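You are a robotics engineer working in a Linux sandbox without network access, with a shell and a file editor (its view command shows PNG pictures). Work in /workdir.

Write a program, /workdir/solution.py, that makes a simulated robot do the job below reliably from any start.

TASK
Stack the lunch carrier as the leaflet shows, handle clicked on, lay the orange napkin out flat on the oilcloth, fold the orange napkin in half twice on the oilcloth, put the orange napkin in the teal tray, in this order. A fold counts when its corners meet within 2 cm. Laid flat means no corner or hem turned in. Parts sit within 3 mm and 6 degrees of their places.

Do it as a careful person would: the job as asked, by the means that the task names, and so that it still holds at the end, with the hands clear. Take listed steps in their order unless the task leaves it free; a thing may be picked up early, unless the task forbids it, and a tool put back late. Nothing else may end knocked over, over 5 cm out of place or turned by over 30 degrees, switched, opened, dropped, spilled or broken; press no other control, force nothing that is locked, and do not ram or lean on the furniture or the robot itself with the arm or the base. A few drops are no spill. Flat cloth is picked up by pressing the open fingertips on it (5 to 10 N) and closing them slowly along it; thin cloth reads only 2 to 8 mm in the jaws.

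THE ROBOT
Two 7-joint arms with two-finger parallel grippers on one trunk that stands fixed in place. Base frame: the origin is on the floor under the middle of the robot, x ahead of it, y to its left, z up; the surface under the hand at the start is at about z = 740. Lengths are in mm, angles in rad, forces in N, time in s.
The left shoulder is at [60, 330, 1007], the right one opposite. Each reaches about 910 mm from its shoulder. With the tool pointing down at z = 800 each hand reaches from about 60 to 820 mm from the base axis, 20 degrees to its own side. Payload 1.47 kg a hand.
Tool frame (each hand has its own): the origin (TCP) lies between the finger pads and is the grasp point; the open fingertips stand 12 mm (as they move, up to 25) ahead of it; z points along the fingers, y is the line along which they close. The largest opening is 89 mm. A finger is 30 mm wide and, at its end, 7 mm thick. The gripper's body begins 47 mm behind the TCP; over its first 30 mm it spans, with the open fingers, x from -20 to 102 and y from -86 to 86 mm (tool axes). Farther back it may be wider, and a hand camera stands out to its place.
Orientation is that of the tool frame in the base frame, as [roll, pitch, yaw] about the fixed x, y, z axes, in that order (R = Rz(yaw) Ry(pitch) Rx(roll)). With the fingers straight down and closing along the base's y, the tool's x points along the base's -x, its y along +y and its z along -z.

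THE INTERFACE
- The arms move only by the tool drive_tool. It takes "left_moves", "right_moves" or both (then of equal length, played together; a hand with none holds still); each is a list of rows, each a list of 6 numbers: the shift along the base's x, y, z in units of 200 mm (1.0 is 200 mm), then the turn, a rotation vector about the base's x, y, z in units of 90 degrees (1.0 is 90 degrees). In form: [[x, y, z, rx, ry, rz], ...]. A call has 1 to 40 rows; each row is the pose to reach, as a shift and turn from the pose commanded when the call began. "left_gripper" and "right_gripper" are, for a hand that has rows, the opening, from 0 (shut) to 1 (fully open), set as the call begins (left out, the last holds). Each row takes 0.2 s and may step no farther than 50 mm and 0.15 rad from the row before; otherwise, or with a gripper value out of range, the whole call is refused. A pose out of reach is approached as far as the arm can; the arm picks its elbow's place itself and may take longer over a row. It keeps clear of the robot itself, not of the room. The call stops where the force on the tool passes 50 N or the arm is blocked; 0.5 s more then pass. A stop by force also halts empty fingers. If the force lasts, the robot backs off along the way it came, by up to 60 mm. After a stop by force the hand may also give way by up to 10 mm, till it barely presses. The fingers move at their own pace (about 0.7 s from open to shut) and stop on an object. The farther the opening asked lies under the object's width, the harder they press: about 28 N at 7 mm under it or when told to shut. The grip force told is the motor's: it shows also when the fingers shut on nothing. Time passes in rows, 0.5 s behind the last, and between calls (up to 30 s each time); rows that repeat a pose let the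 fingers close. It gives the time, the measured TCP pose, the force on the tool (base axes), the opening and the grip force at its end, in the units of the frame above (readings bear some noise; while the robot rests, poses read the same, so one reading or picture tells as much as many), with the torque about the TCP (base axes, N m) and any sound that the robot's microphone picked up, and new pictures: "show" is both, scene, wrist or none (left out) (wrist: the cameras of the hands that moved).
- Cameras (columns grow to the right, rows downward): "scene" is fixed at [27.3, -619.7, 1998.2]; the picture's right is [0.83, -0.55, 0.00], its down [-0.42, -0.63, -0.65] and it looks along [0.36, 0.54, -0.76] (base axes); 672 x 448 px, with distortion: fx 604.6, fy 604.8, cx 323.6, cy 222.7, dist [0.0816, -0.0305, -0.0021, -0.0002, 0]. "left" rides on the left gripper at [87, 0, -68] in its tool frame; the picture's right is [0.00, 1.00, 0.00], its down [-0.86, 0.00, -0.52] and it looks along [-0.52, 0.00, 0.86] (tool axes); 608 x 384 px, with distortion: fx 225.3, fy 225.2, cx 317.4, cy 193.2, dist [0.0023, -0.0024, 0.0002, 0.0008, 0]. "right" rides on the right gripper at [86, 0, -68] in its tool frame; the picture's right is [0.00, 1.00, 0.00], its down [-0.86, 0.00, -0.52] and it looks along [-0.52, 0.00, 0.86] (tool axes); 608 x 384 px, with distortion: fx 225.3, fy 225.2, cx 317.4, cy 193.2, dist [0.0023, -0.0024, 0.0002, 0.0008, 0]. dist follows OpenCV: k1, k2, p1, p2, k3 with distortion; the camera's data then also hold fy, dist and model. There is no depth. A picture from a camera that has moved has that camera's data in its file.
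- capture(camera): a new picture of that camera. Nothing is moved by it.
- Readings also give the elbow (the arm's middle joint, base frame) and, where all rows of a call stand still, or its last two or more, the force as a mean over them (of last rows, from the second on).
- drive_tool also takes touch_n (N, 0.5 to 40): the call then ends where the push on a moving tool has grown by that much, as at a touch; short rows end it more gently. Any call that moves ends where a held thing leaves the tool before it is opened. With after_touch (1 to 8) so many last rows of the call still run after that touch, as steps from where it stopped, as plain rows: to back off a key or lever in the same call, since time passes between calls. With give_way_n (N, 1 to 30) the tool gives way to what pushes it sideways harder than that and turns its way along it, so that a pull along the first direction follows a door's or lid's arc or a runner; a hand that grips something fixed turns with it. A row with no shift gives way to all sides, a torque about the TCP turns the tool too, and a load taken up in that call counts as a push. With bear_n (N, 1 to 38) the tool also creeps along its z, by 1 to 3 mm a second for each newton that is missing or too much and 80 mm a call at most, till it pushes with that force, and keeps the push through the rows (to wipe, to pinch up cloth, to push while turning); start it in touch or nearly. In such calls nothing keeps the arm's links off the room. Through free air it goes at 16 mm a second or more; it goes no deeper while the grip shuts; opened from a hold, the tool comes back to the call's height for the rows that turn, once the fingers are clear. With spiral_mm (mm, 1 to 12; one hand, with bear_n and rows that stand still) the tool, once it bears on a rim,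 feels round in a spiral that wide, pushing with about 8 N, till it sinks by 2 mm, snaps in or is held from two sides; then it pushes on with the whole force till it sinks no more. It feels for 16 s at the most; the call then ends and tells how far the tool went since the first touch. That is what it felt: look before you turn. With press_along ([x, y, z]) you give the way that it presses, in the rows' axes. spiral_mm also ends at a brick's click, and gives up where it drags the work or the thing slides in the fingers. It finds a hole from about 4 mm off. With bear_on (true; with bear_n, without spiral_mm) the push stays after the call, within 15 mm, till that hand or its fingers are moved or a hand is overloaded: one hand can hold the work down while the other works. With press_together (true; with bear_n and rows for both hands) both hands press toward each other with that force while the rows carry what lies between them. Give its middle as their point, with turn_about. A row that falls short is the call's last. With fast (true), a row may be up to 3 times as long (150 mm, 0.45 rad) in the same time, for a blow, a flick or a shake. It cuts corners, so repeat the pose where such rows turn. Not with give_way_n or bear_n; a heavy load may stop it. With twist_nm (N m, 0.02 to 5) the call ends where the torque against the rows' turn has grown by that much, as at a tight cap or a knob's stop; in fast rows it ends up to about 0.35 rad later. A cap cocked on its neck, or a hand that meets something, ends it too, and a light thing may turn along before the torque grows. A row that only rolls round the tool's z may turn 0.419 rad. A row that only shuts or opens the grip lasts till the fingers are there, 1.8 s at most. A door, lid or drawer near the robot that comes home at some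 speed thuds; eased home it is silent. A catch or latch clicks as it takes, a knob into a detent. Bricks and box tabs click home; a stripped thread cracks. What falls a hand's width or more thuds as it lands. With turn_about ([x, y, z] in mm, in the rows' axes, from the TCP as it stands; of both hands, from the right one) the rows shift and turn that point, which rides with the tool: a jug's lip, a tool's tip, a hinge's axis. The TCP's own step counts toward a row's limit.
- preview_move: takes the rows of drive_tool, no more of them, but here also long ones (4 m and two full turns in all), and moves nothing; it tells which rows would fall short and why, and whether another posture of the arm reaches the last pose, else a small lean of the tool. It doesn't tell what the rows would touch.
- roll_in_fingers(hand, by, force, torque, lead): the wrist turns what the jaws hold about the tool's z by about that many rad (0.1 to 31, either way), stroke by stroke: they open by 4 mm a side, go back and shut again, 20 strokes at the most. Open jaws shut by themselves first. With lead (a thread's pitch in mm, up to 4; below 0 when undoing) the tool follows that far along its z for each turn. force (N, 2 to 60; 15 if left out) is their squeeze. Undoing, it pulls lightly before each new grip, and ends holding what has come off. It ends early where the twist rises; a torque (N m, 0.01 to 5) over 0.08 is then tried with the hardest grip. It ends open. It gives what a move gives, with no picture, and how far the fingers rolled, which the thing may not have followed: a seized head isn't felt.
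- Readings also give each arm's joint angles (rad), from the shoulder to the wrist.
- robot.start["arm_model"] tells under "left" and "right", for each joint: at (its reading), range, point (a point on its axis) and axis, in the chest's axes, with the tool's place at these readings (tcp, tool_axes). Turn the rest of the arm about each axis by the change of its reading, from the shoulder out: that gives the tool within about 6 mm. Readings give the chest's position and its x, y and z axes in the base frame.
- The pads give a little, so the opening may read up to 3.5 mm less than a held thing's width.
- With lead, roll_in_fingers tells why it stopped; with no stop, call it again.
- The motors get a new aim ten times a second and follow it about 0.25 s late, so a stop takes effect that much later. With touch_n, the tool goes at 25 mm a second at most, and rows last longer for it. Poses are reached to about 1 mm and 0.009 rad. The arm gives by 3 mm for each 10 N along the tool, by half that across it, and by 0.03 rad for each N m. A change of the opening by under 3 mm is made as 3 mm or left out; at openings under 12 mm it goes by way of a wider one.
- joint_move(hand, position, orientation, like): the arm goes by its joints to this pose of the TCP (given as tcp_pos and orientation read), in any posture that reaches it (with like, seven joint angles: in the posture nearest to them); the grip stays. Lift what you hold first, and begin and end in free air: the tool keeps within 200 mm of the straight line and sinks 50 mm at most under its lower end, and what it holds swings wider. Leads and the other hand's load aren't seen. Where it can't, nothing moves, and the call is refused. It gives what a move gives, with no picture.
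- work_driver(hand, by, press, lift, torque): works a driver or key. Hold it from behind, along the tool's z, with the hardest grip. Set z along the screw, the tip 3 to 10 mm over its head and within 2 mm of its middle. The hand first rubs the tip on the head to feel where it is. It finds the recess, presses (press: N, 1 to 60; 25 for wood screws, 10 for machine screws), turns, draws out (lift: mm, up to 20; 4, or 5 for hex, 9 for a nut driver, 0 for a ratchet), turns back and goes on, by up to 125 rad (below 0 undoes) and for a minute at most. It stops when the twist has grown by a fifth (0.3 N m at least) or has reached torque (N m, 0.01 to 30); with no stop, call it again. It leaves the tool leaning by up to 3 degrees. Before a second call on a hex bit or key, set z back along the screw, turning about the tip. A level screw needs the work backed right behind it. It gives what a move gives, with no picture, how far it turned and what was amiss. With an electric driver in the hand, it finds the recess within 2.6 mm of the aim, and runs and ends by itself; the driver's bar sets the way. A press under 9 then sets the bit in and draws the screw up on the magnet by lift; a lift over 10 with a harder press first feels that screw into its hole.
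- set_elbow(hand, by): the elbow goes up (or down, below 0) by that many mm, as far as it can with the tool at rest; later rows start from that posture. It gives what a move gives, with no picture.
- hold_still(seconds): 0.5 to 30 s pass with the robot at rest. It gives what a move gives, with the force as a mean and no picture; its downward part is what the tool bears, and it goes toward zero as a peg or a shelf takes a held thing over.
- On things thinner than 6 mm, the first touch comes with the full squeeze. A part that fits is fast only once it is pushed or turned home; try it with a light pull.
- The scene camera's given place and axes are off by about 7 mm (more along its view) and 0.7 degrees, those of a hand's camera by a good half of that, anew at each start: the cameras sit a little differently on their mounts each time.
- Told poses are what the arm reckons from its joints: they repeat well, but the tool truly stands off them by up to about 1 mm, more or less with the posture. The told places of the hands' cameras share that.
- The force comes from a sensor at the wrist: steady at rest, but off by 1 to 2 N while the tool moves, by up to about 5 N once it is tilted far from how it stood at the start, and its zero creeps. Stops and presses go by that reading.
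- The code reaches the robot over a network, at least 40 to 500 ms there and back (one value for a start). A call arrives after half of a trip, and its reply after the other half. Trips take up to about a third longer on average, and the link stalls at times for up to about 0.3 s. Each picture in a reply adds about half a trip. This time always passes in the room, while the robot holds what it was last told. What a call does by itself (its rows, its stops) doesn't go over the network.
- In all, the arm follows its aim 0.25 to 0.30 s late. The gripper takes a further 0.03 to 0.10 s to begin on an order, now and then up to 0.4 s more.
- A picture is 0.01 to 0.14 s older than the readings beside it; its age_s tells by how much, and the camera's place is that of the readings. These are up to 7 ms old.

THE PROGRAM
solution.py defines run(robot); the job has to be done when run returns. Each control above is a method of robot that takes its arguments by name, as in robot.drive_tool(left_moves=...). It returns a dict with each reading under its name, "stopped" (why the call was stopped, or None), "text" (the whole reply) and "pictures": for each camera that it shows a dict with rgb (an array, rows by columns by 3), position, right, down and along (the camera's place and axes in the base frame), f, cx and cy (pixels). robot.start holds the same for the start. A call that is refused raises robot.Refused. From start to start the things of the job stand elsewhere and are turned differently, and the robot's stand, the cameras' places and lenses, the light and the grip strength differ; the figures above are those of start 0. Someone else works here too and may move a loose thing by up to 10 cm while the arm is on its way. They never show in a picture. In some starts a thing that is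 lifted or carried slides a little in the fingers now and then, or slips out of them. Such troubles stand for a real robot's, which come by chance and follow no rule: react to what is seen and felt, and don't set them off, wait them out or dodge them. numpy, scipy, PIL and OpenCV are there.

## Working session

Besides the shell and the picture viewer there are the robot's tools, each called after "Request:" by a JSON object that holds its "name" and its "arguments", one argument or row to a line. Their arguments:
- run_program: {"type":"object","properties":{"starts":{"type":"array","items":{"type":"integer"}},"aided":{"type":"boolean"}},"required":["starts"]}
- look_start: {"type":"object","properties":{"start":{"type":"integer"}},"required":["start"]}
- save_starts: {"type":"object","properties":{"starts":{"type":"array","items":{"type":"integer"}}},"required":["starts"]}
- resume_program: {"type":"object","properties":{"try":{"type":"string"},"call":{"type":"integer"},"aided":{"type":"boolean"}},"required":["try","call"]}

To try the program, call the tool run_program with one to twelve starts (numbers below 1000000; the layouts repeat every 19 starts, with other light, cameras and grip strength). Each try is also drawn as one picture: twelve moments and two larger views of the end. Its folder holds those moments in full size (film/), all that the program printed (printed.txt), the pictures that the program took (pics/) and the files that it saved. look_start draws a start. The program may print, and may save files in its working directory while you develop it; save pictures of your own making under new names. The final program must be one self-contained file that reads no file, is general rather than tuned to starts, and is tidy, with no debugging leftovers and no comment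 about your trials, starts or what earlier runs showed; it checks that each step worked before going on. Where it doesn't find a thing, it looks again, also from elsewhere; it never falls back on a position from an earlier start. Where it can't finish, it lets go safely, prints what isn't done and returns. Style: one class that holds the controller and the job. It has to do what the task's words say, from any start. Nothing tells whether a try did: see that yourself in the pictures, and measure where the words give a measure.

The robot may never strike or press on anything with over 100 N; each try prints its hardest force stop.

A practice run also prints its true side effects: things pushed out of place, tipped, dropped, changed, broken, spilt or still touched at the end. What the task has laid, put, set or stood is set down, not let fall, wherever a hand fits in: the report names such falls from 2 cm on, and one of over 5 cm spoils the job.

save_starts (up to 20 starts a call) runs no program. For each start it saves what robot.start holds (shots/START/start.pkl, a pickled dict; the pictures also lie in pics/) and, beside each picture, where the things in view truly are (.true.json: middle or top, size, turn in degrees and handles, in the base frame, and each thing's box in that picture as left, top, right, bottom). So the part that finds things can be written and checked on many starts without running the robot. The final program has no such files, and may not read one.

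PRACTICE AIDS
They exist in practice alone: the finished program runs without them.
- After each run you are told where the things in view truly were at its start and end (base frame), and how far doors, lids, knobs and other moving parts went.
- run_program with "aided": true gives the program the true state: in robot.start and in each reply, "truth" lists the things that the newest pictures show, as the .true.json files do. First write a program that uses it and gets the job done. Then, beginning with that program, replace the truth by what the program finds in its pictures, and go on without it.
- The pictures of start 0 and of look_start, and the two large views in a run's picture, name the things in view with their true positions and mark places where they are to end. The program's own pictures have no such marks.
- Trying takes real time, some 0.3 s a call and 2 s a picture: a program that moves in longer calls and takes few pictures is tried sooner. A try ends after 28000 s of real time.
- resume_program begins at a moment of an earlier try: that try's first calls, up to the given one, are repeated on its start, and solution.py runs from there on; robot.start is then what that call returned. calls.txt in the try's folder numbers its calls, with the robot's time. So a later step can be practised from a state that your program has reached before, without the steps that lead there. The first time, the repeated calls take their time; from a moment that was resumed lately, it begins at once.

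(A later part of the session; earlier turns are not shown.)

```bash
cd /workdir && cat src/30_edges.py src/40_parts.py && sed -n 30,400p src/50_carrier.py
```

```text
    # ---------------------------------------------------------------- fitting shapes to pictures

    def trace(self, view, pose, shape):
        """Where the camera sees a shape's edges: their points in its frame, pixels, outward normals and visibility."""
        points, tangents, width, height, end = shape.edges[:, :15].reshape(-1, 5, 3).transpose(1, 0, 2)
        eye = apply(inverse(pose), view.pose[0])
        across = np.cross(unit(points - eye), tangents)
        outward = unit(across) * np.where((across * end).sum(1) < 0, -1, 1)[:, None]
        points = points + outward * shape.edges[:, 15:16] + sum(
            half * np.sign((half * outward).sum(1))[:, None] for half in (width, height))
        pixels, ahead, outside = (self.project(view, apply(pose, points + step)) for step in (0, tangents, outward))
        normals = unit(ahead - pixels)[:, ::-1] * [-1, 1]
        normals *= np.sign((normals * (outside - pixels)).sum(1))[:, None]
        sight = points[:, None] + unit(eye - points)[:, None] * np.arange(4, 200, 6)[:, None]
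        hidden = ((norm(sight[..., :2]) < POT_RADIUS + 1) & (sight[..., 2] < shape.body_height)).any(1)
        side_on = ~end.any(1) | (abs((across * end).sum(1)) > 0.6)
        return points, pixels, normals, side_on & ~hidden & (self.pick(view.free, pixels) > 0.99)

    def edge_hits(self, view, pose, shape, span):
        """For each edge sample, the best matching pixel within span of it and how well it matches."""
        points, pixels, normals, seen = self.trace(view, pose, shape)
        offsets = np.arange(-span - 1, span + 1.1, 0.5)
        lines = pixels[:, None] + normals[:, None] * offsets[:, None]
        profiles = sum(self.pick(view.image, lines + normals[:, None, ::-1] * [-k, k]) for k in (-1, 0, 1)) / 3
        slopes = (profiles[:, 2:] - profiles[:, :-2]) / (profiles.mean((1, 2)) + 20)[:, None, None]
        red, blue = (tint[:, 2:] - tint[:, :-2] for tint in self.tints(profiles)[:2])
        strength = np.choose(shape.edges[:, 16:].astype(int),
                             [norm(slopes) / 1.7, slopes[..., 0], -1.5 * red - 0.7 * blue, red])
        before, peak, after = strength[:, :-2], strength[:, 1:-1], strength[:, 2:]
        merit = np.maximum(peak, 0) * (peak >= before) * (peak >= after)
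        best = np.arange(len(merit)), np.argmax(merit * np.exp(-0.7 * (offsets[2:-2] / span) ** 2), 1)
        bend = np.minimum(before + after - 2 * peak, -1e-6)[best]
        offset = offsets[2:-2][best[1]] + 0.25 * np.clip((before - after)[best] / bend, -1, 1)
        return SimpleNamespace(points=points, pixels=pixels + normals * offset[:, None], normals=normals, seen=seen,
                               weight=np.clip((merit[best] - 0.02) / 0.05, 0, 1) * seen)

    def support(self, views, pose, shape, span=1.0):
        """The share of a shape's visible edges that the pictures bear out."""
        hits = [self.edge_hits(view, pose, shape, span) for view in views]
        return sum(hit.weight.sum() for hit in hits) / max(sum(hit.seen.sum() for hit in hits), len(shape.edges) / 4)

    def fit_shape(self, views, pose, shape, freedom=ON_TABLE, spans=(5, 3, 2, 1.5)):
        """Refine a shape's pose; freedom is how far it may be off along and about its own axes."""
        start, x = pose, np.zeros(6)
        scale = np.r_[freedom[:3], np.radians(freedom[3:])]
        for span in spans:
            hits = [self.edge_hits(view, nudged(start, x * scale), shape, span) for view in views]

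            def misfit(trial):
                moved = nudged(start, trial * scale)
                return np.concatenate([((self.project(view, apply(moved, hit.points)) - hit.pixels) * hit.normals).sum(1)
                                       for view, hit in zip(views, hits)])

            for tolerance in (span, span / 2, span / 4):
                errors = misfit(x)
                slopes = np.column_stack([misfit(x + step) - errors for step in 1e-3 * np.eye(6)]) / 1e-3
                weights = np.concatenate([hit.weight for hit in hits]) / (1 + (errors / tolerance) ** 2)
                x = x - np.linalg.solve(slopes.T * weights @ slopes + 2 * np.eye(6), slopes.T * weights @ errors + 2 * x)
        return nudged(start, x * scale)

    def best_turn(self, views, pose, shape, angles):
        """The turn of a shape about its own z axis that the pictures bear out best."""
        poses = [(pose[0], pose[1] @ turn(UP, angle)) for angle in angles]
        scores = [self.support(views, candidate, shape, 1.5) for candidate in poses]
        return poses[np.argmax(ndimage.uniform_filter1d(scores, 3, mode="nearest"))]

    # ---------------------------------------------------------------- finding the parts

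    def tiers(self):
        return min(len(self.stack), 3)

    def carrier_edges(self):
        """The edges that show the carrier's turn, those of its round top, and the height of its body."""
        level = TIER * (self.tiers() - 1)
        marks = bar_edges(HANDLE_FOOT) if HANDLE in self.stack else rod_edges(level + 45.6 if level else 20)
        if LID not in self.stack:
            top = [rim_edges(level)]
        else:
            top = [disc_edges(level + TIER)] + [knob_edges(level + TIER)] * (HANDLE not in self.stack)
        return marks, np.vstack(top), level + POT_HEIGHT - 2

    def shape_of(self, name):
        if name != CARRIER:
            return SHAPES[name]
        marks, top, height = self.carrier_edges()
        return shape(marks, top, SOCKET.edges, body_height=height)

    def past_load(self, view):
        """The view without the part of it that the hand's load hides."""
        held = self.held[view.hand]
        if not held:
            return view
        free = np.ones_like(view.free)
        for corners in BULK[held.name]:
            pixels = self.project(view, apply(chain(view.tool, held.pose), corners))
            cv2.fillConvexPoly(free, cv2.convexHull(pixels.astype(np.int32)), 0)
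        return SimpleNamespace(**{**vars(view), "free": view.free * cv2.erode(free, np.ones((9, 9)))})

    @staticmethod
    def ring_mean(feature, inner, outer):
        """Mean of a top view's feature over a ring round each spot."""
        radius = norm(grid(np.arange(-70, 71, 2), np.arange(-70, 71, 2), 0))
        ring = (radius >= inner) & (radius <= outer)
        return cv2.filter2D(feature.astype(np.float32), -1, ring / ring.sum(), borderType=cv2.BORDER_CONSTANT)

    @staticmethod
    def peaks(spots, score, least):
        cells = (score > least) & (score == ndimage.maximum_filter(score, 25))
        return spots[cells][np.argsort(-score[cells])][:6]

    def spot_rim(self, view, name, foot):
        """An open pot standing at a height, found by its dark rim and told from the others by what is in it."""
        spots, colours, seen = self.top_view(view, foot + 52)
        light = np.log(colours[..., 0] + 8)
        groove = np.clip((ndimage.grey_closing(light, 7) - light) / 0.3, 0, 1) * seen
        score = (self.ring_mean(groove, 52, 55) - self.ring_mean(groove, 60, 64) / 2) / np.maximum(
            self.ring_mean(seen, 52, 55), 0.6)
        for centre in self.peaks(spots, score, 0.35):
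            food = seen & (norm(spots - centre) < 25)
            if food.sum() < 40:
                continue
            red, blue, _ = self.tints(np.median(colours[food], 0))
            if name == (YELLOW if red < 0.16 else RED if red + blue > 0.2 else CARRIER):
                pose = self.fit_shape([view], (at_height(centre, foot), np.eye(3)), RIM)
                if self.support([view], pose, RIM) > 0.6:
                    return pose
        return None

    def spot_lid(self, view, foot=TABLE):
        spots, colours, seen = self.top_view(view, foot + 8)
        red, blue, light = self.tints(colours)
        pale = (abs(red) < 0.14) & (blue > -0.32) & (light > 4.3) & seen
        share = [self.ring_mean(pale, *ring) / np.maximum(self.ring_mean(seen, *ring), 0.5)
                 for ring in ((34, 52), (60, 68))]
        for centre in self.peaks(spots, share[0] - share[1] / 2, 0.6):
            outline = DISC if HANDLE in self.stack else SHAPES[LID]
            pose = self.fit_shape([view], (at_height(centre, foot), np.eye(3)), outline, spans=(8, 5, 3, 2))
            knob, visible = self.colours(view, apply(pose, 28 * UP))
            dark = visible and knob[1] < 0.65 * np.median(colours[seen & (norm(spots - centre) < 45), 1])
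            knobbed = HANDLE in self.stack or dark and self.support([view], pose, KNOB, 2.5) > 0.6
            if knobbed and self.support([view], pose, outline) > 0.6:
                return pose
        return None

    def spot_pot(self, view, name):
        pose = self.spot_rim(view, name, TABLE)
        return pose and self.best_turn([view], pose, EARS, np.arange(0, 180, 1.5))

    def spot_carrier(self, view):
        level = TIER * (self.tiers() - 1)
        if LID in self.stack:
            top = self.spot_lid(view, TABLE + level + TIER)
        else:
            top = self.spot_rim(view, self.stack[-1], TABLE + level)
        if not top:
            return None
        known = self.parts.get(CARRIER, top)[1]
        whole = self.shape_of(CARRIER)
        pose = self.best_turn([view], (at_height(top[0], TABLE), known), whole, np.arange(-90, 90, 1.5))
        pose = self.fit_shape([view], pose, whole, spans=(3, 2))
        if self.edge_hits(view, pose, shape(self.carrier_edges()[0], body_height=whole.body_height), 1).weight.sum() < 30:
            return None
        sides = [pose, (pose[0], pose[1] @ turn(UP, 180))]
        marks = [self.socket_mark(view, side, whole.body_height) for side in sides]
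        if CARRIER in self.parts or max(marks) > 0.25:
            return sides[int(marks[1] > marks[0] + 0.25)]
        return None

    def strips(self, view, z, matches, length):
        """Middle and heading of each narrow patch of about this length whose tints match."""
        spots, colours, seen = self.top_view(view, z)
        red, blue, _ = self.tints(colours)
        wood = seen & (red > 0.08) & (red < 0.36) & (blue > -0.62) & (blue < -0.28)
        if not wood.any():
            return
        for blob in self.blobs(matches(red - np.median(red[wood]), blue - np.median(blue[wood])) & seen, length):
            points = spots[blob] - spots[blob].mean(0)
            along, across = np.linalg.svd(points, full_matrices=False)[2][:2]
            ends = np.percentile(points @ along, (0, 100))
            if 0.9 < np.ptp(ends) / length < 1.25 and np.ptp(points @ across) < 40:
                yield spots[blob].mean(0) + along * ends.mean(), heading(along)

    def spot_handle(self, view):
        """The handle, standing on its caps or lying on either side."""
        def reddish(red, blue):
            return (red > 0.06) & (red < 0.42) & (red + blue > 0.12)

        for middle, yaw in self.strips(view, TABLE + 18, reddish, 154):
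            options = []
            for roll, height in ((0, 22), (90, 9), (-90, 9)):
                rotation = turn(UP, yaw) @ turn(X, roll)
                pose = at_height(middle, TABLE + height) - 22 * rotation[:, 2], rotation
                pose = self.fit_shape([view], pose, BAR, self.lying(pose), (8, 5, 3, 2))
                caps = self.colours(view, apply(pose, box_corners((-71, -65, 65, 71), [0], (4, 7, 10))) + 5 * UP)
                red, blue, _ = self.tints(caps[0])
                shine = np.mean((red < 0.15) & (blue > -0.3) & caps[1]) if roll else 0.45
                if self.support([view], pose, BAR, 1.5) > 0.55:
                    options.append((shine, roll, pose))
            if options:
                return max(options)[2]
        return None

    def spot_spoon(self, view):
        for middle, yaw in self.strips(view, TABLE + 6, lambda red, blue: (red < -0.4) & (blue < 0.1), 86):
            for along in (toward(yaw), -toward(yaw)):
                pose = at_height(middle - 43 * along, TABLE + 6), axes(along, np.cross(UP, along))
                bowl, seen = self.colours(view, apply(pose, box_corners((-9, 9), [0], (116, 128, 140))))
                red, blue, _ = self.tints(bowl)
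                if np.mean((abs(red) < 0.15) & (blue > -0.3) & seen) > 0.6:
                    return self.fit_shape([view], pose, SHAPES[SPOON], self.lying(pose))
        return None

    @staticmethod
    def lying(pose):
        """How far a part that rests on the table in this pose may be off, along and about its own axes."""
        upright = abs(pose[1][2]) > 0.7
        return np.r_[np.where(upright, 0.3, 20), np.where(upright, 10, 0.02)]

    def socket_mark(self, view, pose, body_height):
        """How clearly the socket's dark mouth shows where a pose of the carrier has it."""
        hits = self.edge_hits(view, pose, shape(SOCKET.edges, body_height=body_height), 1.5)
        return np.quantile(hits.weight, 0.3)

    def spot(self, name, view):
        """Look for a part anywhere in a picture and note its pose; returns whether it was found."""
        finders = {CARRIER: self.spot_carrier, LID: self.spot_lid, HANDLE: self.spot_handle, SPOON: self.spot_spoon}
        pose = finders[name](view) if name in finders else self.spot_pot(view, name)
        if pose:
            self.parts[name] = self.fit_shape([view], pose, self.shape_of(name), self.lying(pose), (3, 2, 1.5))
        return bool(pose)

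    def track(self, name, view, least=0.58):
        """Refine a part's pose from a picture; returns whether it is still about where it was."""
        view, outline = self.past_load(view), self.shape_of(name)
        pose = self.fit_shape([view], self.parts[name], outline, np.minimum(self.lying(self.parts[name]), 2))
        there = self.support([view], pose, outline) > least
        if there:
            self.parts[name] = pose
        return there

    def notice(self, name, view):
        """Note a part's new place if a picture happens to show that it has been moved."""
        known = self.parts[name]
        if self.spot(name, view) and norm(self.parts[name][0] - known[0]) < 5:
            self.parts[name] = known

    def glance(self, name, hand, places):
        """Look for a part at each (x, y, yaw of the camera) till it is found; returns whether it was."""
        self.clear_for(hand)
        return any(self.spot(name, self.look_at(hand, vec(x, y, TABLE), 1040, facing(yaw, 20), gap=0))
                   for x, y, yaw in places)

    def around(self, name):
        """Places to look at so that a part shows beside the fingers, from several sides."""
        return [(*(self.parts[name][0] + 60 * toward(yaw))[:2], yaw) for yaw in (180, 120, 240)]

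    def search(self, name, hand=RIGHT):
        """Look for a part where it was last seen, then all over the table."""
        if not self.glance(name, hand, (self.around(name) if name in self.parts else []) + SEARCH_VIEWS):
            raise RuntimeError(f"the {name} wasn't found")


    def ease(self, hand, pose):
        """How comfortably an arm takes a pose; below zero it can't."""
< truncated lines 265-287 >
...      grasp = choose((hand, planned))[1]
            if norm(grasp[0] - planned[0]) < 12 and angle_between(grasp[1], planned[1]) < 10:
                break
        else:
            raise RuntimeError(f"the {name} doesn't stay put")
        self.go(hand, self.within_reach(hand, shifted(grasp, 70 * UP)), shifted(grasp, 30 * UP), step=25, rest=1)
        if self.move(hand, grasp, touch_n=6, rest=1) and self.error(hand, grasp) > 4:
            raise RuntimeError(f"the fingers met something over the {name}")
        self.set_gap(hand, 0, 2)
        if not widths[0] < self.gap(hand) < widths[1]:
            self.set_gap(hand, gap, 2)
            raise RuntimeError(f"the fingers didn't close on the {name}")
        found = self.parts.pop(name)
        self.held[hand] = SimpleNamespace(name=name, pose=chain(inverse(self.pose(hand)), found), origin=found, gap=gap)
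        self.go(hand, shifted(self.pose(hand), 15 * UP), step=8)
        return hand

    def best_grasp(self, name, candidates, gap, planned):
        """Of (grasp, pose at the carrier, merit), the one with most room and reach; a planned one is kept to."""
        posts, options = self.posts(name), []
        for grasp, over, merit in candidates:
            room = self.clearance(grasp, gap, posts) - 2
            for hand in planned[:1] if planned else OTHER:
                ease = max(self.ease(hand, pose) for pose in over)
                margin = min(room, self.ease(hand, grasp), ease, 10)
                bonus = merit + (hand == RIGHT) + min(ease, 40) / 20
                if planned:
                    bonus -= angle_between(grasp[1], planned[1][1]) / 2
                options.append((margin + bonus, margin, hand, grasp))
        _, margin, hand, grasp = max(options, key=lambda option: option[0])
        if margin < -1 and not planned:
            raise RuntimeError(f"no hand can get at the {name}")
        return hand, grasp

    def gauge(self, hand, views, freedom=IN_PINCH):
        """Measure how the hand's load sits in the fingers; it may have slid down and tipped in them."""
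        held, tool = self.held[hand], self.pose(hand)
        outline, best = SHAPES[held.name], (0, None)
        for slip in SLIPS:
            for spans in ((4, 3, 2), (8, 5, 3, 2), (20, 14, 9, 5, 3, 2)):
                pose = self.fit_shape(views, chain(nudged(tool, slip), held.pose), outline, freedom, spans)
                support = self.support(views, pose, outline, 1.5)
                if support > best[0] + 0.04:
                    best = support, pose
            if best[0] > 0.82:
                break
        if best[0] < 0.68:
            raise RuntimeError(f"the {held.name} isn't in the fingers as it should be")
        held.pose = chain(inverse(tool), best[1])

    def tool_for(self, hand, pose):
        """The tool pose that brings the hand's load to a pose."""
        return chain(pose, inverse(self.held[hand].pose))

    def let_go(self, hand):
        """Open the fingers and draw them back off the load."""
        self.set_gap(hand, self.held[hand].gap, 2)
        self.held[hand] = None
        pose = self.pose(hand)
        self.go(hand, *(self.within_reach(hand, shifted(pose, -back * pose[1][:, 2])) for back in (20, 40, 60)))

    def put_back(self, hand):
        """Set the hand's load down where it came from, if it is still in the fingers."""
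        held = self.held[hand]
        self.parts[held.name] = held.origin
        if self.gap(hand) > 0.5:
            self.clear_for(hand)
            self.travel(hand, self.tool_for(hand, shifted(held.origin, 60 * UP)), CARRY_HEIGHT)
            self.lower(hand, shifted(held.origin, 40 * UP), held.origin)
            self.let_go(hand)
        self.held[hand] = None

    # ---------------------------------------------------------------- stacking the carrier

    def seat(self, height, angle=0.0):
        """The pose of a part whose foot is at a height over the carrier's, turned by an angle against it."""
        return chain(self.parts[CARRIER], (height * UP, turn(UP, angle)))

    def line_up(self, hand, freedom):
        """Hold the load over the carrier and measure both; returns the angle at which it is to go on."""
        for _ in range(3):
            overs = {angle: self.tool_for(hand, self.seat(ROD_HEIGHT + 12, angle)) for angle in (0, 180)}
            angle = max(overs, key=lambda a: min(self.ease(hand, shifted(overs[a], -20 * UP)), 25)
                        - angle_between(overs[a][1], self.pose(hand)[1]) / 90)
            over = self.within_reach(hand, overs[angle])
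            self.travel(hand, over, CARRY_HEIGHT)
            view = self.look(hand)
            self.gauge(hand, [view], freedom)
            if self.track(CARRIER, view, 0.5):
                return angle
            self.travel(hand, self.within_reach(hand, shifted(over, 20 * UP - 60 * over[1][:, 0])), CARRY_HEIGHT)
            if self.track(CARRIER, self.look(hand), 0.5):
                self.travel(hand, over, CARRY_HEIGHT)
                return angle
            self.search(CARRIER, OTHER[hand])
            self.clear_for(hand)
        raise RuntimeError("the carrier doesn't stay put")

    def lower(self, hand, start, end):
        """Lower the load from one pose toward another till it touches; returns how far above that it is then."""
        ready = self.tool_for(hand, start)
        if self.pose(hand)[0][2] > ready[0][2] + 20:
            self.go(hand, shifted(ready, 15 * UP), step=20)
        self.go(hand, ready, step=8, rest=2)
        self.settle(hand, ready)
        self.move(hand, self.tool_for(hand, shifted(end, -6 * UP)), touch_n=4, step=8)
        return self.height_over(hand, end)

    def height_over(self, hand, pose):
        return chain(self.pose(hand), self.held[hand].pose)[0][2] - pose[0][2]

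    def feel_in(self, hand, end, radius):
        """Push the load, which has touched short of its end pose, on lightly; on a rim, let it feel its way."""
        for search in ({}, {"spiral_mm": radius}):
            if self.height_over(hand, end) > 3:
                self.drive(**{hand + "_moves": [[0.0] * 6] * 8}, bear_n=7, press_along=[0, 0, -1], **search)

    def put_on(self, hand, start, foot, freedom=IN_PINCH):
        """Lower the load onto the carrier from one height of its foot to another, and let go there."""
        for _ in range(2):
            angle = self.line_up(hand, freedom)
            end = self.seat(foot, angle)
            if self.lower(hand, self.seat(start, angle), end) < 15:
                self.feel_in(hand, end, 3)
            if abs(self.height_over(hand, end)) <= 3:
                return self.let_go(hand)
        raise RuntimeError(f"the {self.held[hand].name} doesn't go down onto the carrier")

    def pot_grasp(self, name, planned):
        """A pinch on the pot's wall, best at right angles to its ears."""
        candidates = []
        for angle in np.arange(0, 360, 7.5):
            for side in (90, -90):
                local = 52.5 * toward(angle) + (POT_HEIGHT + 5) * UP, facing(angle + side)
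                overs = [chain(self.seat(ROD_HEIGHT - 25, flip), local) for flip in (0, 180)]
                candidates.append((chain(self.parts[name], local), overs, 3 * abs(toward(angle)[1])))
        return self.best_grasp(name, candidates, POT_GAP, planned)

    def put_pot(self, name):
        hand = self.take(name, lambda planned: self.pot_grasp(name, planned), POT_GAP, (0.5, 10))
        self.put_on(hand, ROD_HEIGHT - 38, TIER * self.tiers())

    def lid_grasp(self, planned):
        grasps = [(self.parts[LID][0] + 38.5 * UP, facing(yaw)) for yaw in range(0, 360, 10)]
        overs = [chain(self.seat(ROD_HEIGHT + 48), (0 * UP, facing(yaw))) for yaw in (0, 180)]
        candidates = [(grasp, overs, -angle_between(grasp[1], facing(160)) / 60) for grasp in grasps]
        return self.best_grasp(LID, candidates, 44, planned)

    def put_lid(self):
        hand = self.take(LID, self.lid_grasp, 44, (14, 26))
        held = self.held[hand]
        held.pose = held.pose[0], held.pose[1] @ turn(UP, heading(held.pose[1][0]))
        self.put_on(hand, 3 * TIER + 16, 3 * TIER, (2, 2, 2, 3, 3, 0.01))

    def handle_grasp(self, planned):
        """A standing handle is taken across its middle; a lying one beside it, to clear the lid's knob later."""
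        pose, candidates = self.parts[HANDLE], []
        standing = pose[1][2, 2] > 0.7
        for offset in [0] if standing else (-34, 34):
            for flip in (0, 180):
                place = at_height(apply(pose, (offset, 0, 22)), TABLE + (34 if standing else 27))
                grasp = place, facing(heading(pose[1][:, 0]) + flip)
                overs = [chain(self.seat(ROD_HEIGHT, angle), chain(inverse(pose), grasp)) for angle in (0, 180)]
                candidates.append((grasp, overs, -2 * np.sign(offset * grasp[1][:, 0] @ pose[1][:, 0])))
        return self.best_grasp(HANDLE, candidates, 34, planned)

    def put_handle(self):
        hand = self.take(HANDLE, self.handle_grasp, 30, (10, 22))
        self.put_on(hand, ROD_HEIGHT + 6, HANDLE_FOOT + 2, (3, 1, 2, 0.5, 4, 0.5))

    def click_handle(self):
        """Press on the handle with the shut fingers till its catch is heard."""
        self.search(CARRIER)
        for offset in (0, 45, -45):
            options = [(hand, chain(self.seat(HANDLE_FOOT + 30 + self.tip_length(0), angle), (offset * X, DOWN)))
                       for hand in OTHER for angle in (0, 180)]
            hand, top = max(options, key=lambda option: min(self.ease(*option), 20) + (option[0] == RIGHT)
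                            - angle_between(option[1][1], self.pose(option[0])[1]) / 360)
            self.clear_for(hand)
            self.travel(hand, shifted(top, 15 * UP), gap=0)
            if not self.move(hand, shifted(top, -4 * UP), touch_n=5, step=5):
                raise RuntimeError("the handle isn't where it was seen")
            self.set_gap(hand, 0, 12, bear_n=36, press_along=[0, 0, -1])
            self.clicked = "snap" in self.sound or "click" in self.sound
            self.go(hand, shifted(top, 30 * UP), step=15)
            if self.clicked:
                return
        raise RuntimeError("the handle doesn't click")

    def spoon_grasp(self, planned):
        """A pinch on the grip with the camera toward the bowl, leaning a little toward the carrier's free side."""
        pose = self.parts[SPOON]
        along = pose[1][:, 2]
        lean = 6 * np.sign(np.cross(UP, self.parts[CARRIER][0] - pose[0]) @ along)
        rotation = turn(along, lean) @ facing(heading(along) + 180)
        return RIGHT, (apply(pose, 40 * UP) - 21.5 * rotation[:, 2], rotation)

    def hand_over_spoon(self):
        """The right hand stands the spoon upright in the air, and the left one takes it by the bowl."""
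        self.travel(RIGHT, shifted(SPOON_WATCH, (0, 90, 30)))
        self.gauge(RIGHT, [self.look(RIGHT)], (3, 3, 3, 4, 4, 0.01))
        spoon = chain(self.pose(RIGHT), self.held[RIGHT].pose)
        spoon = spoon[0], axes(spoon[1][:, 2], X)
        local = max(((145 * UP, facing(yaw)) for yaw in (180, 0)), key=lambda local: min(
            self.spare_twist(LEFT, chain(pose, local)) for pose in (spoon, self.spoon_seat(0))))
        grasp = chain(spoon, local)
        self.travel(LEFT, shifted(grasp, 50 * UP), grasp[0][2] + 50, gap=40)
        self.go(LEFT, grasp, touch_n=4, rest=1)
        self.set_gap(LEFT, 0, 2)
        if self.gap(LEFT) < 0.5:
            raise RuntimeError("the left hand missed the spoon")
        rest = apply(self.oilcloth, (-110, -150, 6)), turn(X, -65) @ turn(UP, 90)
        self.held[LEFT] = SimpleNamespace(name=SPOON, pose=inverse(local), origin=rest, gap=18)
        self.set_gap(RIGHT, 50, 2)
        self.held[RIGHT] = None
        self.go(RIGHT, SPOON_WATCH, rest=2)

    def gauge_spoon(self):
        """Let both cameras measure how the spoon hangs from the left hand."""
        upright = SPOON_WATCH[0] + (0, 112, -10), np.eye(3)
        self.travel(LEFT, self.tool_for(LEFT, upright), 1110)
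        if self.error(RIGHT, SPOON_WATCH) > 5:
            self.travel(RIGHT, SPOON_WATCH)
        self.gauge(LEFT, [self.look(LEFT), self.look(RIGHT)], (25, 25, 5, 12, 12, 0.01))
        self.park(RIGHT)

    def spoon_is_in(self):
        """Whether the left camera sees the green grip go into the socket's mouth."""
        points = apply(self.parts[CARRIER], [(0, SOCKET_OFFSET, SOCKET_HEIGHT + z) for z in (4, 10, -30, -37)])
        red, _, _ = self.tints(self.colours(self.look(LEFT), points)[0])
        return list(red < -0.3) == [True, True, False, False]

    def spoon_seat(self, rise):
        return chain(self.parts[CARRIER], (vec(0, SOCKET_OFFSET, SPOON_FOOT + rise), np.eye(3)))

    def put_spoon(self):
        self.take(SPOON, self.spoon_grasp, 20, (6, 14))
        self.hand_over_spoon()
        for _ in range(4):
            self.gauge_spoon()
            over = self.tool_for(LEFT, self.spoon_seat(SOCKET_HEIGHT + 15))
            along = self.parts[CARRIER][1][:, 0]
            beside = shifted(over, 130 * along * np.sign(along @ (SHOULDER[LEFT] - over[0])))
            self.travel(LEFT, shifted(beside, 160 * UP), over[0][2] + 160)
            if not self.track(CARRIER, self.look(LEFT), 0.45):
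                self.search(CARRIER)
                self.park(RIGHT)
                continue
            self.go(LEFT, beside, over, step=30, rest=2)
            self.track(CARRIER, self.look(LEFT), 0.45)
            if self.lower(LEFT, self.spoon_seat(SOCKET_HEIGHT + 3), self.spoon_seat(0)) > 10:
                self.feel_in(LEFT, self.spoon_seat(0), 5)
            if self.height_over(LEFT, self.spoon_seat(0)) < 15 and self.spoon_is_in():
                return self.let_go(LEFT)
            self.go(LEFT, (at_height(self.pose(LEFT)[0], over[0][2]), over[1]), beside, step=30)
        raise RuntimeError("the spoon doesn't go into its socket")

    def sits(self, name):
        """Look whether a part is in its place on the carrier, and note it if so."""
        self.stack.append(name)
        places = self.around(CARRIER) + SEARCH_VIEWS * (name not in self.parts)
        if self.attempt(lambda: self.glance(CARRIER, RIGHT, places)):
            self.parts.pop(name, None)
        else:
            self.stack.pop()
        return name in self.stack

    def stack_carrier(self):
        for name in (CARRIER, YELLOW):
            self.search(name)
        for name, put in ((RED, lambda: self.put_pot(RED)), (YELLOW, lambda: self.put_pot(YELLOW)),
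                          (LID, self.put_lid), (HANDLE, self.put_handle)):
            self.achieve(f"the {name} isn't on the carrier", put, lambda: self.sits(name))
        self.achieve("the handle isn't clicked on", self.click_handle, lambda: self.clicked)
        self.achieve("the spoon isn't in its socket", self.put_spoon,
                     lambda: SPOON not in self.parts and self.spoon_is_in())
        self.stack.append(SPOON)
```

```bash
cd /workdir && sed -n 30,62p src/50_carrier.py && cat t22.py && for r in 50:168:250 55:178:204 52:150:190 59:142:168; do IFS=: read k a b <<< "$r"; echo "== $k"; W=170 ./lg 067_start$k $a $b | grep -v "travel\|preview\|LOOK\|rearr" | head -32; done
```

```text
    def ease(self, hand, pose):
        """How comfortably an arm takes a pose; below zero it can't."""
        return min(self.spare_reach(hand, pose) / 2, (self.spare_twist(hand, pose) - 10) / 2)

    def clear_for(self, hand):
        """Park the other hand if it is over the work."""
        other = OTHER[hand]
        if self.pose(other)[0][1] * np.sign(SHOULDER[other][1]) < 450:
            self.park(other)

    def take(self, name, choose, gap, widths):
        """Pick a part up with the grasp that choose offers; returns the hand that holds it."""
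        self.search(name)
        for _ in range(5):
            hand, planned = choose(None)
            self.clear_for(hand)
            above = self.within_reach(hand, shifted(planned, 110 * UP))
            self.travel(hand, above, gap=gap)
            view = self.look(hand)
            if not (self.track(name, view, 0.75) or self.spot(name, view)):
                self.search(name, hand)
                continue
            for neighbour in set(self.parts) & {CARRIER, RED, YELLOW} - {name}:
                self.notice(neighbour, view)
            grasp = choose((hand, planned))[1]
            if norm(grasp[0] - planned[0]) < 12 and angle_between(grasp[1], planned[1]) < 10:
                break
        else:
            raise RuntimeError(f"the {name} doesn't stay put")
        self.go(hand, self.within_reach(hand, shifted(grasp, 70 * UP)), shifted(grasp, 30 * UP), step=25, rest=1)
        if self.move(hand, grasp, touch_n=6, rest=1) and self.error(hand, grasp) > 4:
            raise RuntimeError(f"the fingers met something over the {name}")
from off import *
ims=[]
for run in ('067_start50','067_start51','067_start55','048_start42'):
  for n in shots(run,'line_up'):
    j,v=L(run,n); h=j.held[v.hand]
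    if h.name!=HANDLE: continue
    t={t['name']:t for t in j.shot.get('truth') or []}.get('carrier handle'); print(run,n,t and {k:t[k] for k in t if k not in('box','name')})
    p0=chain(j.pose(v.hand),h.pose); print('  model mid',apply(p0,22*UP),p0[1][:,0],p0[1][:,2],'tool',j.pose(v.hand)[0],j.pose(v.hand)[1][:,2])
    im=over(j,v,p0,BAR,half=200,k=1.5,centre=j.pose(v.hand)[0]); ims.append(im); break
mont(ims,2)
== 50
[168] put_on/let_go r 3 [531.6 20.7 982.5] F [0.2 -0.4 0.7] gap 43.7
[173] spot carrier True [531.7 22.7 739.9] -89.9 [0. 0. 1.]
[175] spot handle True [623.3 -92. 749. ] -9.5 [-0.2 -1. -0. ]
[184] track handle True [623.1 -91.2 749. ] -8.9 support 0.95 seen 64/80
[184] spot carrier False
[187] put_handle/take r 5 [653.1 -118.7 796.6] F [0.4 -0.1 0.6] gap 30.0
[189] put_handle/take r 2 [653.3 -118.9 766.8] F [0.2 0. 1. ] gap 30.0 {'touch_n': 6}
[190] take/set_gap r 2 [653.2 -119. 766.9] F [0.3 -0.1 1. ] gap 15.9
[192] put_handle/take r 2 [652.7 -119.4 781.8] F [0.1 0.5 0. ] gap 15.9
[194] text: heard: thud
[194] TROUBLE the right arm was stopped: stopped in row 6 (right hand): the held thing left the tool; the commanded pose is now the measured one
[202] spot carrier False
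[207] spot carrier False
[213] spot carrier False
[218] spot handle True [617.9 -77.6 749. ] 4.1 [0.1 -1. 0. ]
[221] track handle True [616.2 -77.4 748.9] 2.9 support 0.76 seen 64/80
[221] spot carrier False
[224] put_handle/take r 5 [650.6 -97. 796.8] F [0.4 0.4 0.5] gap 30.0
[226] put_handle/take r 2 [651. -97.2 766.8] F [0.5 0.2 0.4] gap 30.0 {'touch_n': 6}
[227] take/set_gap r 2 [650.9 -97.1 766.9] F [0.2 0. 0.6] gap 15.9
[228] put_handle/take r 2 [650.5 -97.2 781.6] F [0.3 0.1 -0.2] gap 15.9
[237] gauge handle [0.6 -10.5 -0. ] [0.1 0.3 6.8] support 0.75
[237] track carrier True [531.8 22.4 739.9] -90.0 support 0.80 seen 65/140
[240] put_on/lower r 5 [507.5 58.5 958.6] F [1.6 0. -0.4] gap 15.9
[242] put_on/lower r 4 [508. 58.5 938.9] F [2. -0.6 1.3] gap 15.9 {'touch_n': 4} STOP the force on the tool changed by as much as was asked; the
[243] let_go/set_gap r 2 [507.2 58.7 938.6] F [1.7 0.1 0.1] gap 30.0
[245] put_on/let_go r 3 [447.8 65.3 938.7] F [1.4 0. 0.2] gap 30.0
== 55
[178] spot carrier True [565.4 -31.1 740. ] 90.0 [0. -0. 1.]
[181] spot handle True [629.2 -159.9 749. ] -4.9 [0.1 1. 0. ]
[185] track handle True [628.6 -159.5 749. ] -5.2 support 0.77 seen 64/80
[185] spot carrier False
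[188] put_handle/take r 5 [664.1 -140.3 796.4] F [0.1 0.1 0.1] gap 30.0
[190] put_handle/take r 2 [664.3 -140.8 766.8] F [0.2 0.3 -0.3] gap 30.0 {'touch_n': 6}
[192] take/set_gap r 2 [664.3 -140.9 766.8] F [0.3 -0.2 0.4] gap 16.0
[193] put_handle/take r 2 [663.9 -140.8 781.7] F [0.2 -0.5 -0.4] gap 16.0
[202] gauge handle [0. 0. 0.] [0. 0. 0.] support 0.33
[202] TROUBLE the handle isn't in the fingers as it should be
== 52
[151] spot carrier True [561.4 37.6 740. ] 92.3 [-0. -0. 1.]
[153] spot handle True [619.6 -94.9 749. ] -3.5 [-0.1 -1. -0. ]
[157] track handle True [619.4 -94.9 749. ] -3.6 support 0.84 seen 64/80
[157] spot carrier False
[159] put_handle/take r 5 [584.5 -114. 796.9] F [-0.1 0. 0.1] gap 30.0
[161] put_handle/take r 2 [584.3 -114.6 766.7] F [-0.1 0. 0.1] gap 30.0 {'touch_n': 6}
[163] take/set_gap r 2 [584.3 -114.6 766.8] F [-0.1 0. 0.1] gap 0.0
[164] take/set_gap r 2 [584.3 -114.6 766.8] F [0. -0.1 0.1] gap 30.0
[164] TROUBLE the fingers didn't close on the handle
[168] spot carrier False
[172] spot carrier False
[178] spot carrier False
[182] spot handle False
[186] spot handle True [576.7 -53.7 749. ] -4.1 [-0.1 -1. -0. ]
[186] TROUBLE no hand can get at the handle
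[190] spot carrier False
== 59
[142] spot handle True [698.1 -117.4 740. ] 1.2 [0. -0. 1.]
[145] track handle True [697.5 -117.3 739.9] 0.3 support 0.94 seen 64/80
[145] spot carrier False
[147] put_handle/take r 5 [696.8 -116.7 803.8] F [-0.2 -0.1 -0.1] gap 30.0
[149] put_handle/take r 2 [696.8 -116.9 773.5] F [-0.2 -0.3 -0.1] gap 30.0 {'touch_n': 6}
[150] take/set_gap r 2 [696.9 -116.9 773.7] F [0. -0.1 0.1] gap 18.1
[151] put_handle/take r 2 [696.9 -117. 788.8] F [-0.1 -0.4 -0.7] gap 18.1
[156] gauge handle [-0.9 -0. -0.9] [-0. 1.7 -0. ] support 1.00
[156] track carrier True [561.3 35.3 740. ] 87.2 support 0.96 seen 58/140
[158] put_on/lower r 3 [560.7 34.6 971.7] F [-0.1 -0.2 -0.6] gap 18.1
[159] put_on/lower r 4 [560.6 35.1 971. ] F [0. -0.5 -0.6] gap 18.1 {'touch_n': 4} STOP the force on the tool changed by as much as was asked; the
[160] gauge handle [-0.6 0.1 -0.8] [-0. 1.5 -0. ] support 1.00
[160] track carrier True [561.7 35.9 740. ] 87.8 support 0.93 seen 53/140
[162] put_on/lower r 3 [560.7 33.8 973.2] F [-1.5 -2.1 0.8] gap 18.1
[163] lower/settle r 2 [560.9 33.8 973.2] F [-1.6 -1.9 0.6] gap 18.1
[164] lower/settle r 2 [561. 33.8 973.3] F [-1.3 -1.9 0.6] gap 18.1
[165] lower/settle r 2 [561. 33.8 973.3] F [-1.2 -1.8 0.8] gap 18.1
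[166] put_on/lower r 4 [560.9 33.7 972. ] F [-0.3 -0.4 -0.6] gap 18.1 {'touch_n': 4} STOP the force on the tool changed by as much as was asked; the
[166] TROUBLE the handle doesn't go down onto the carrier
```

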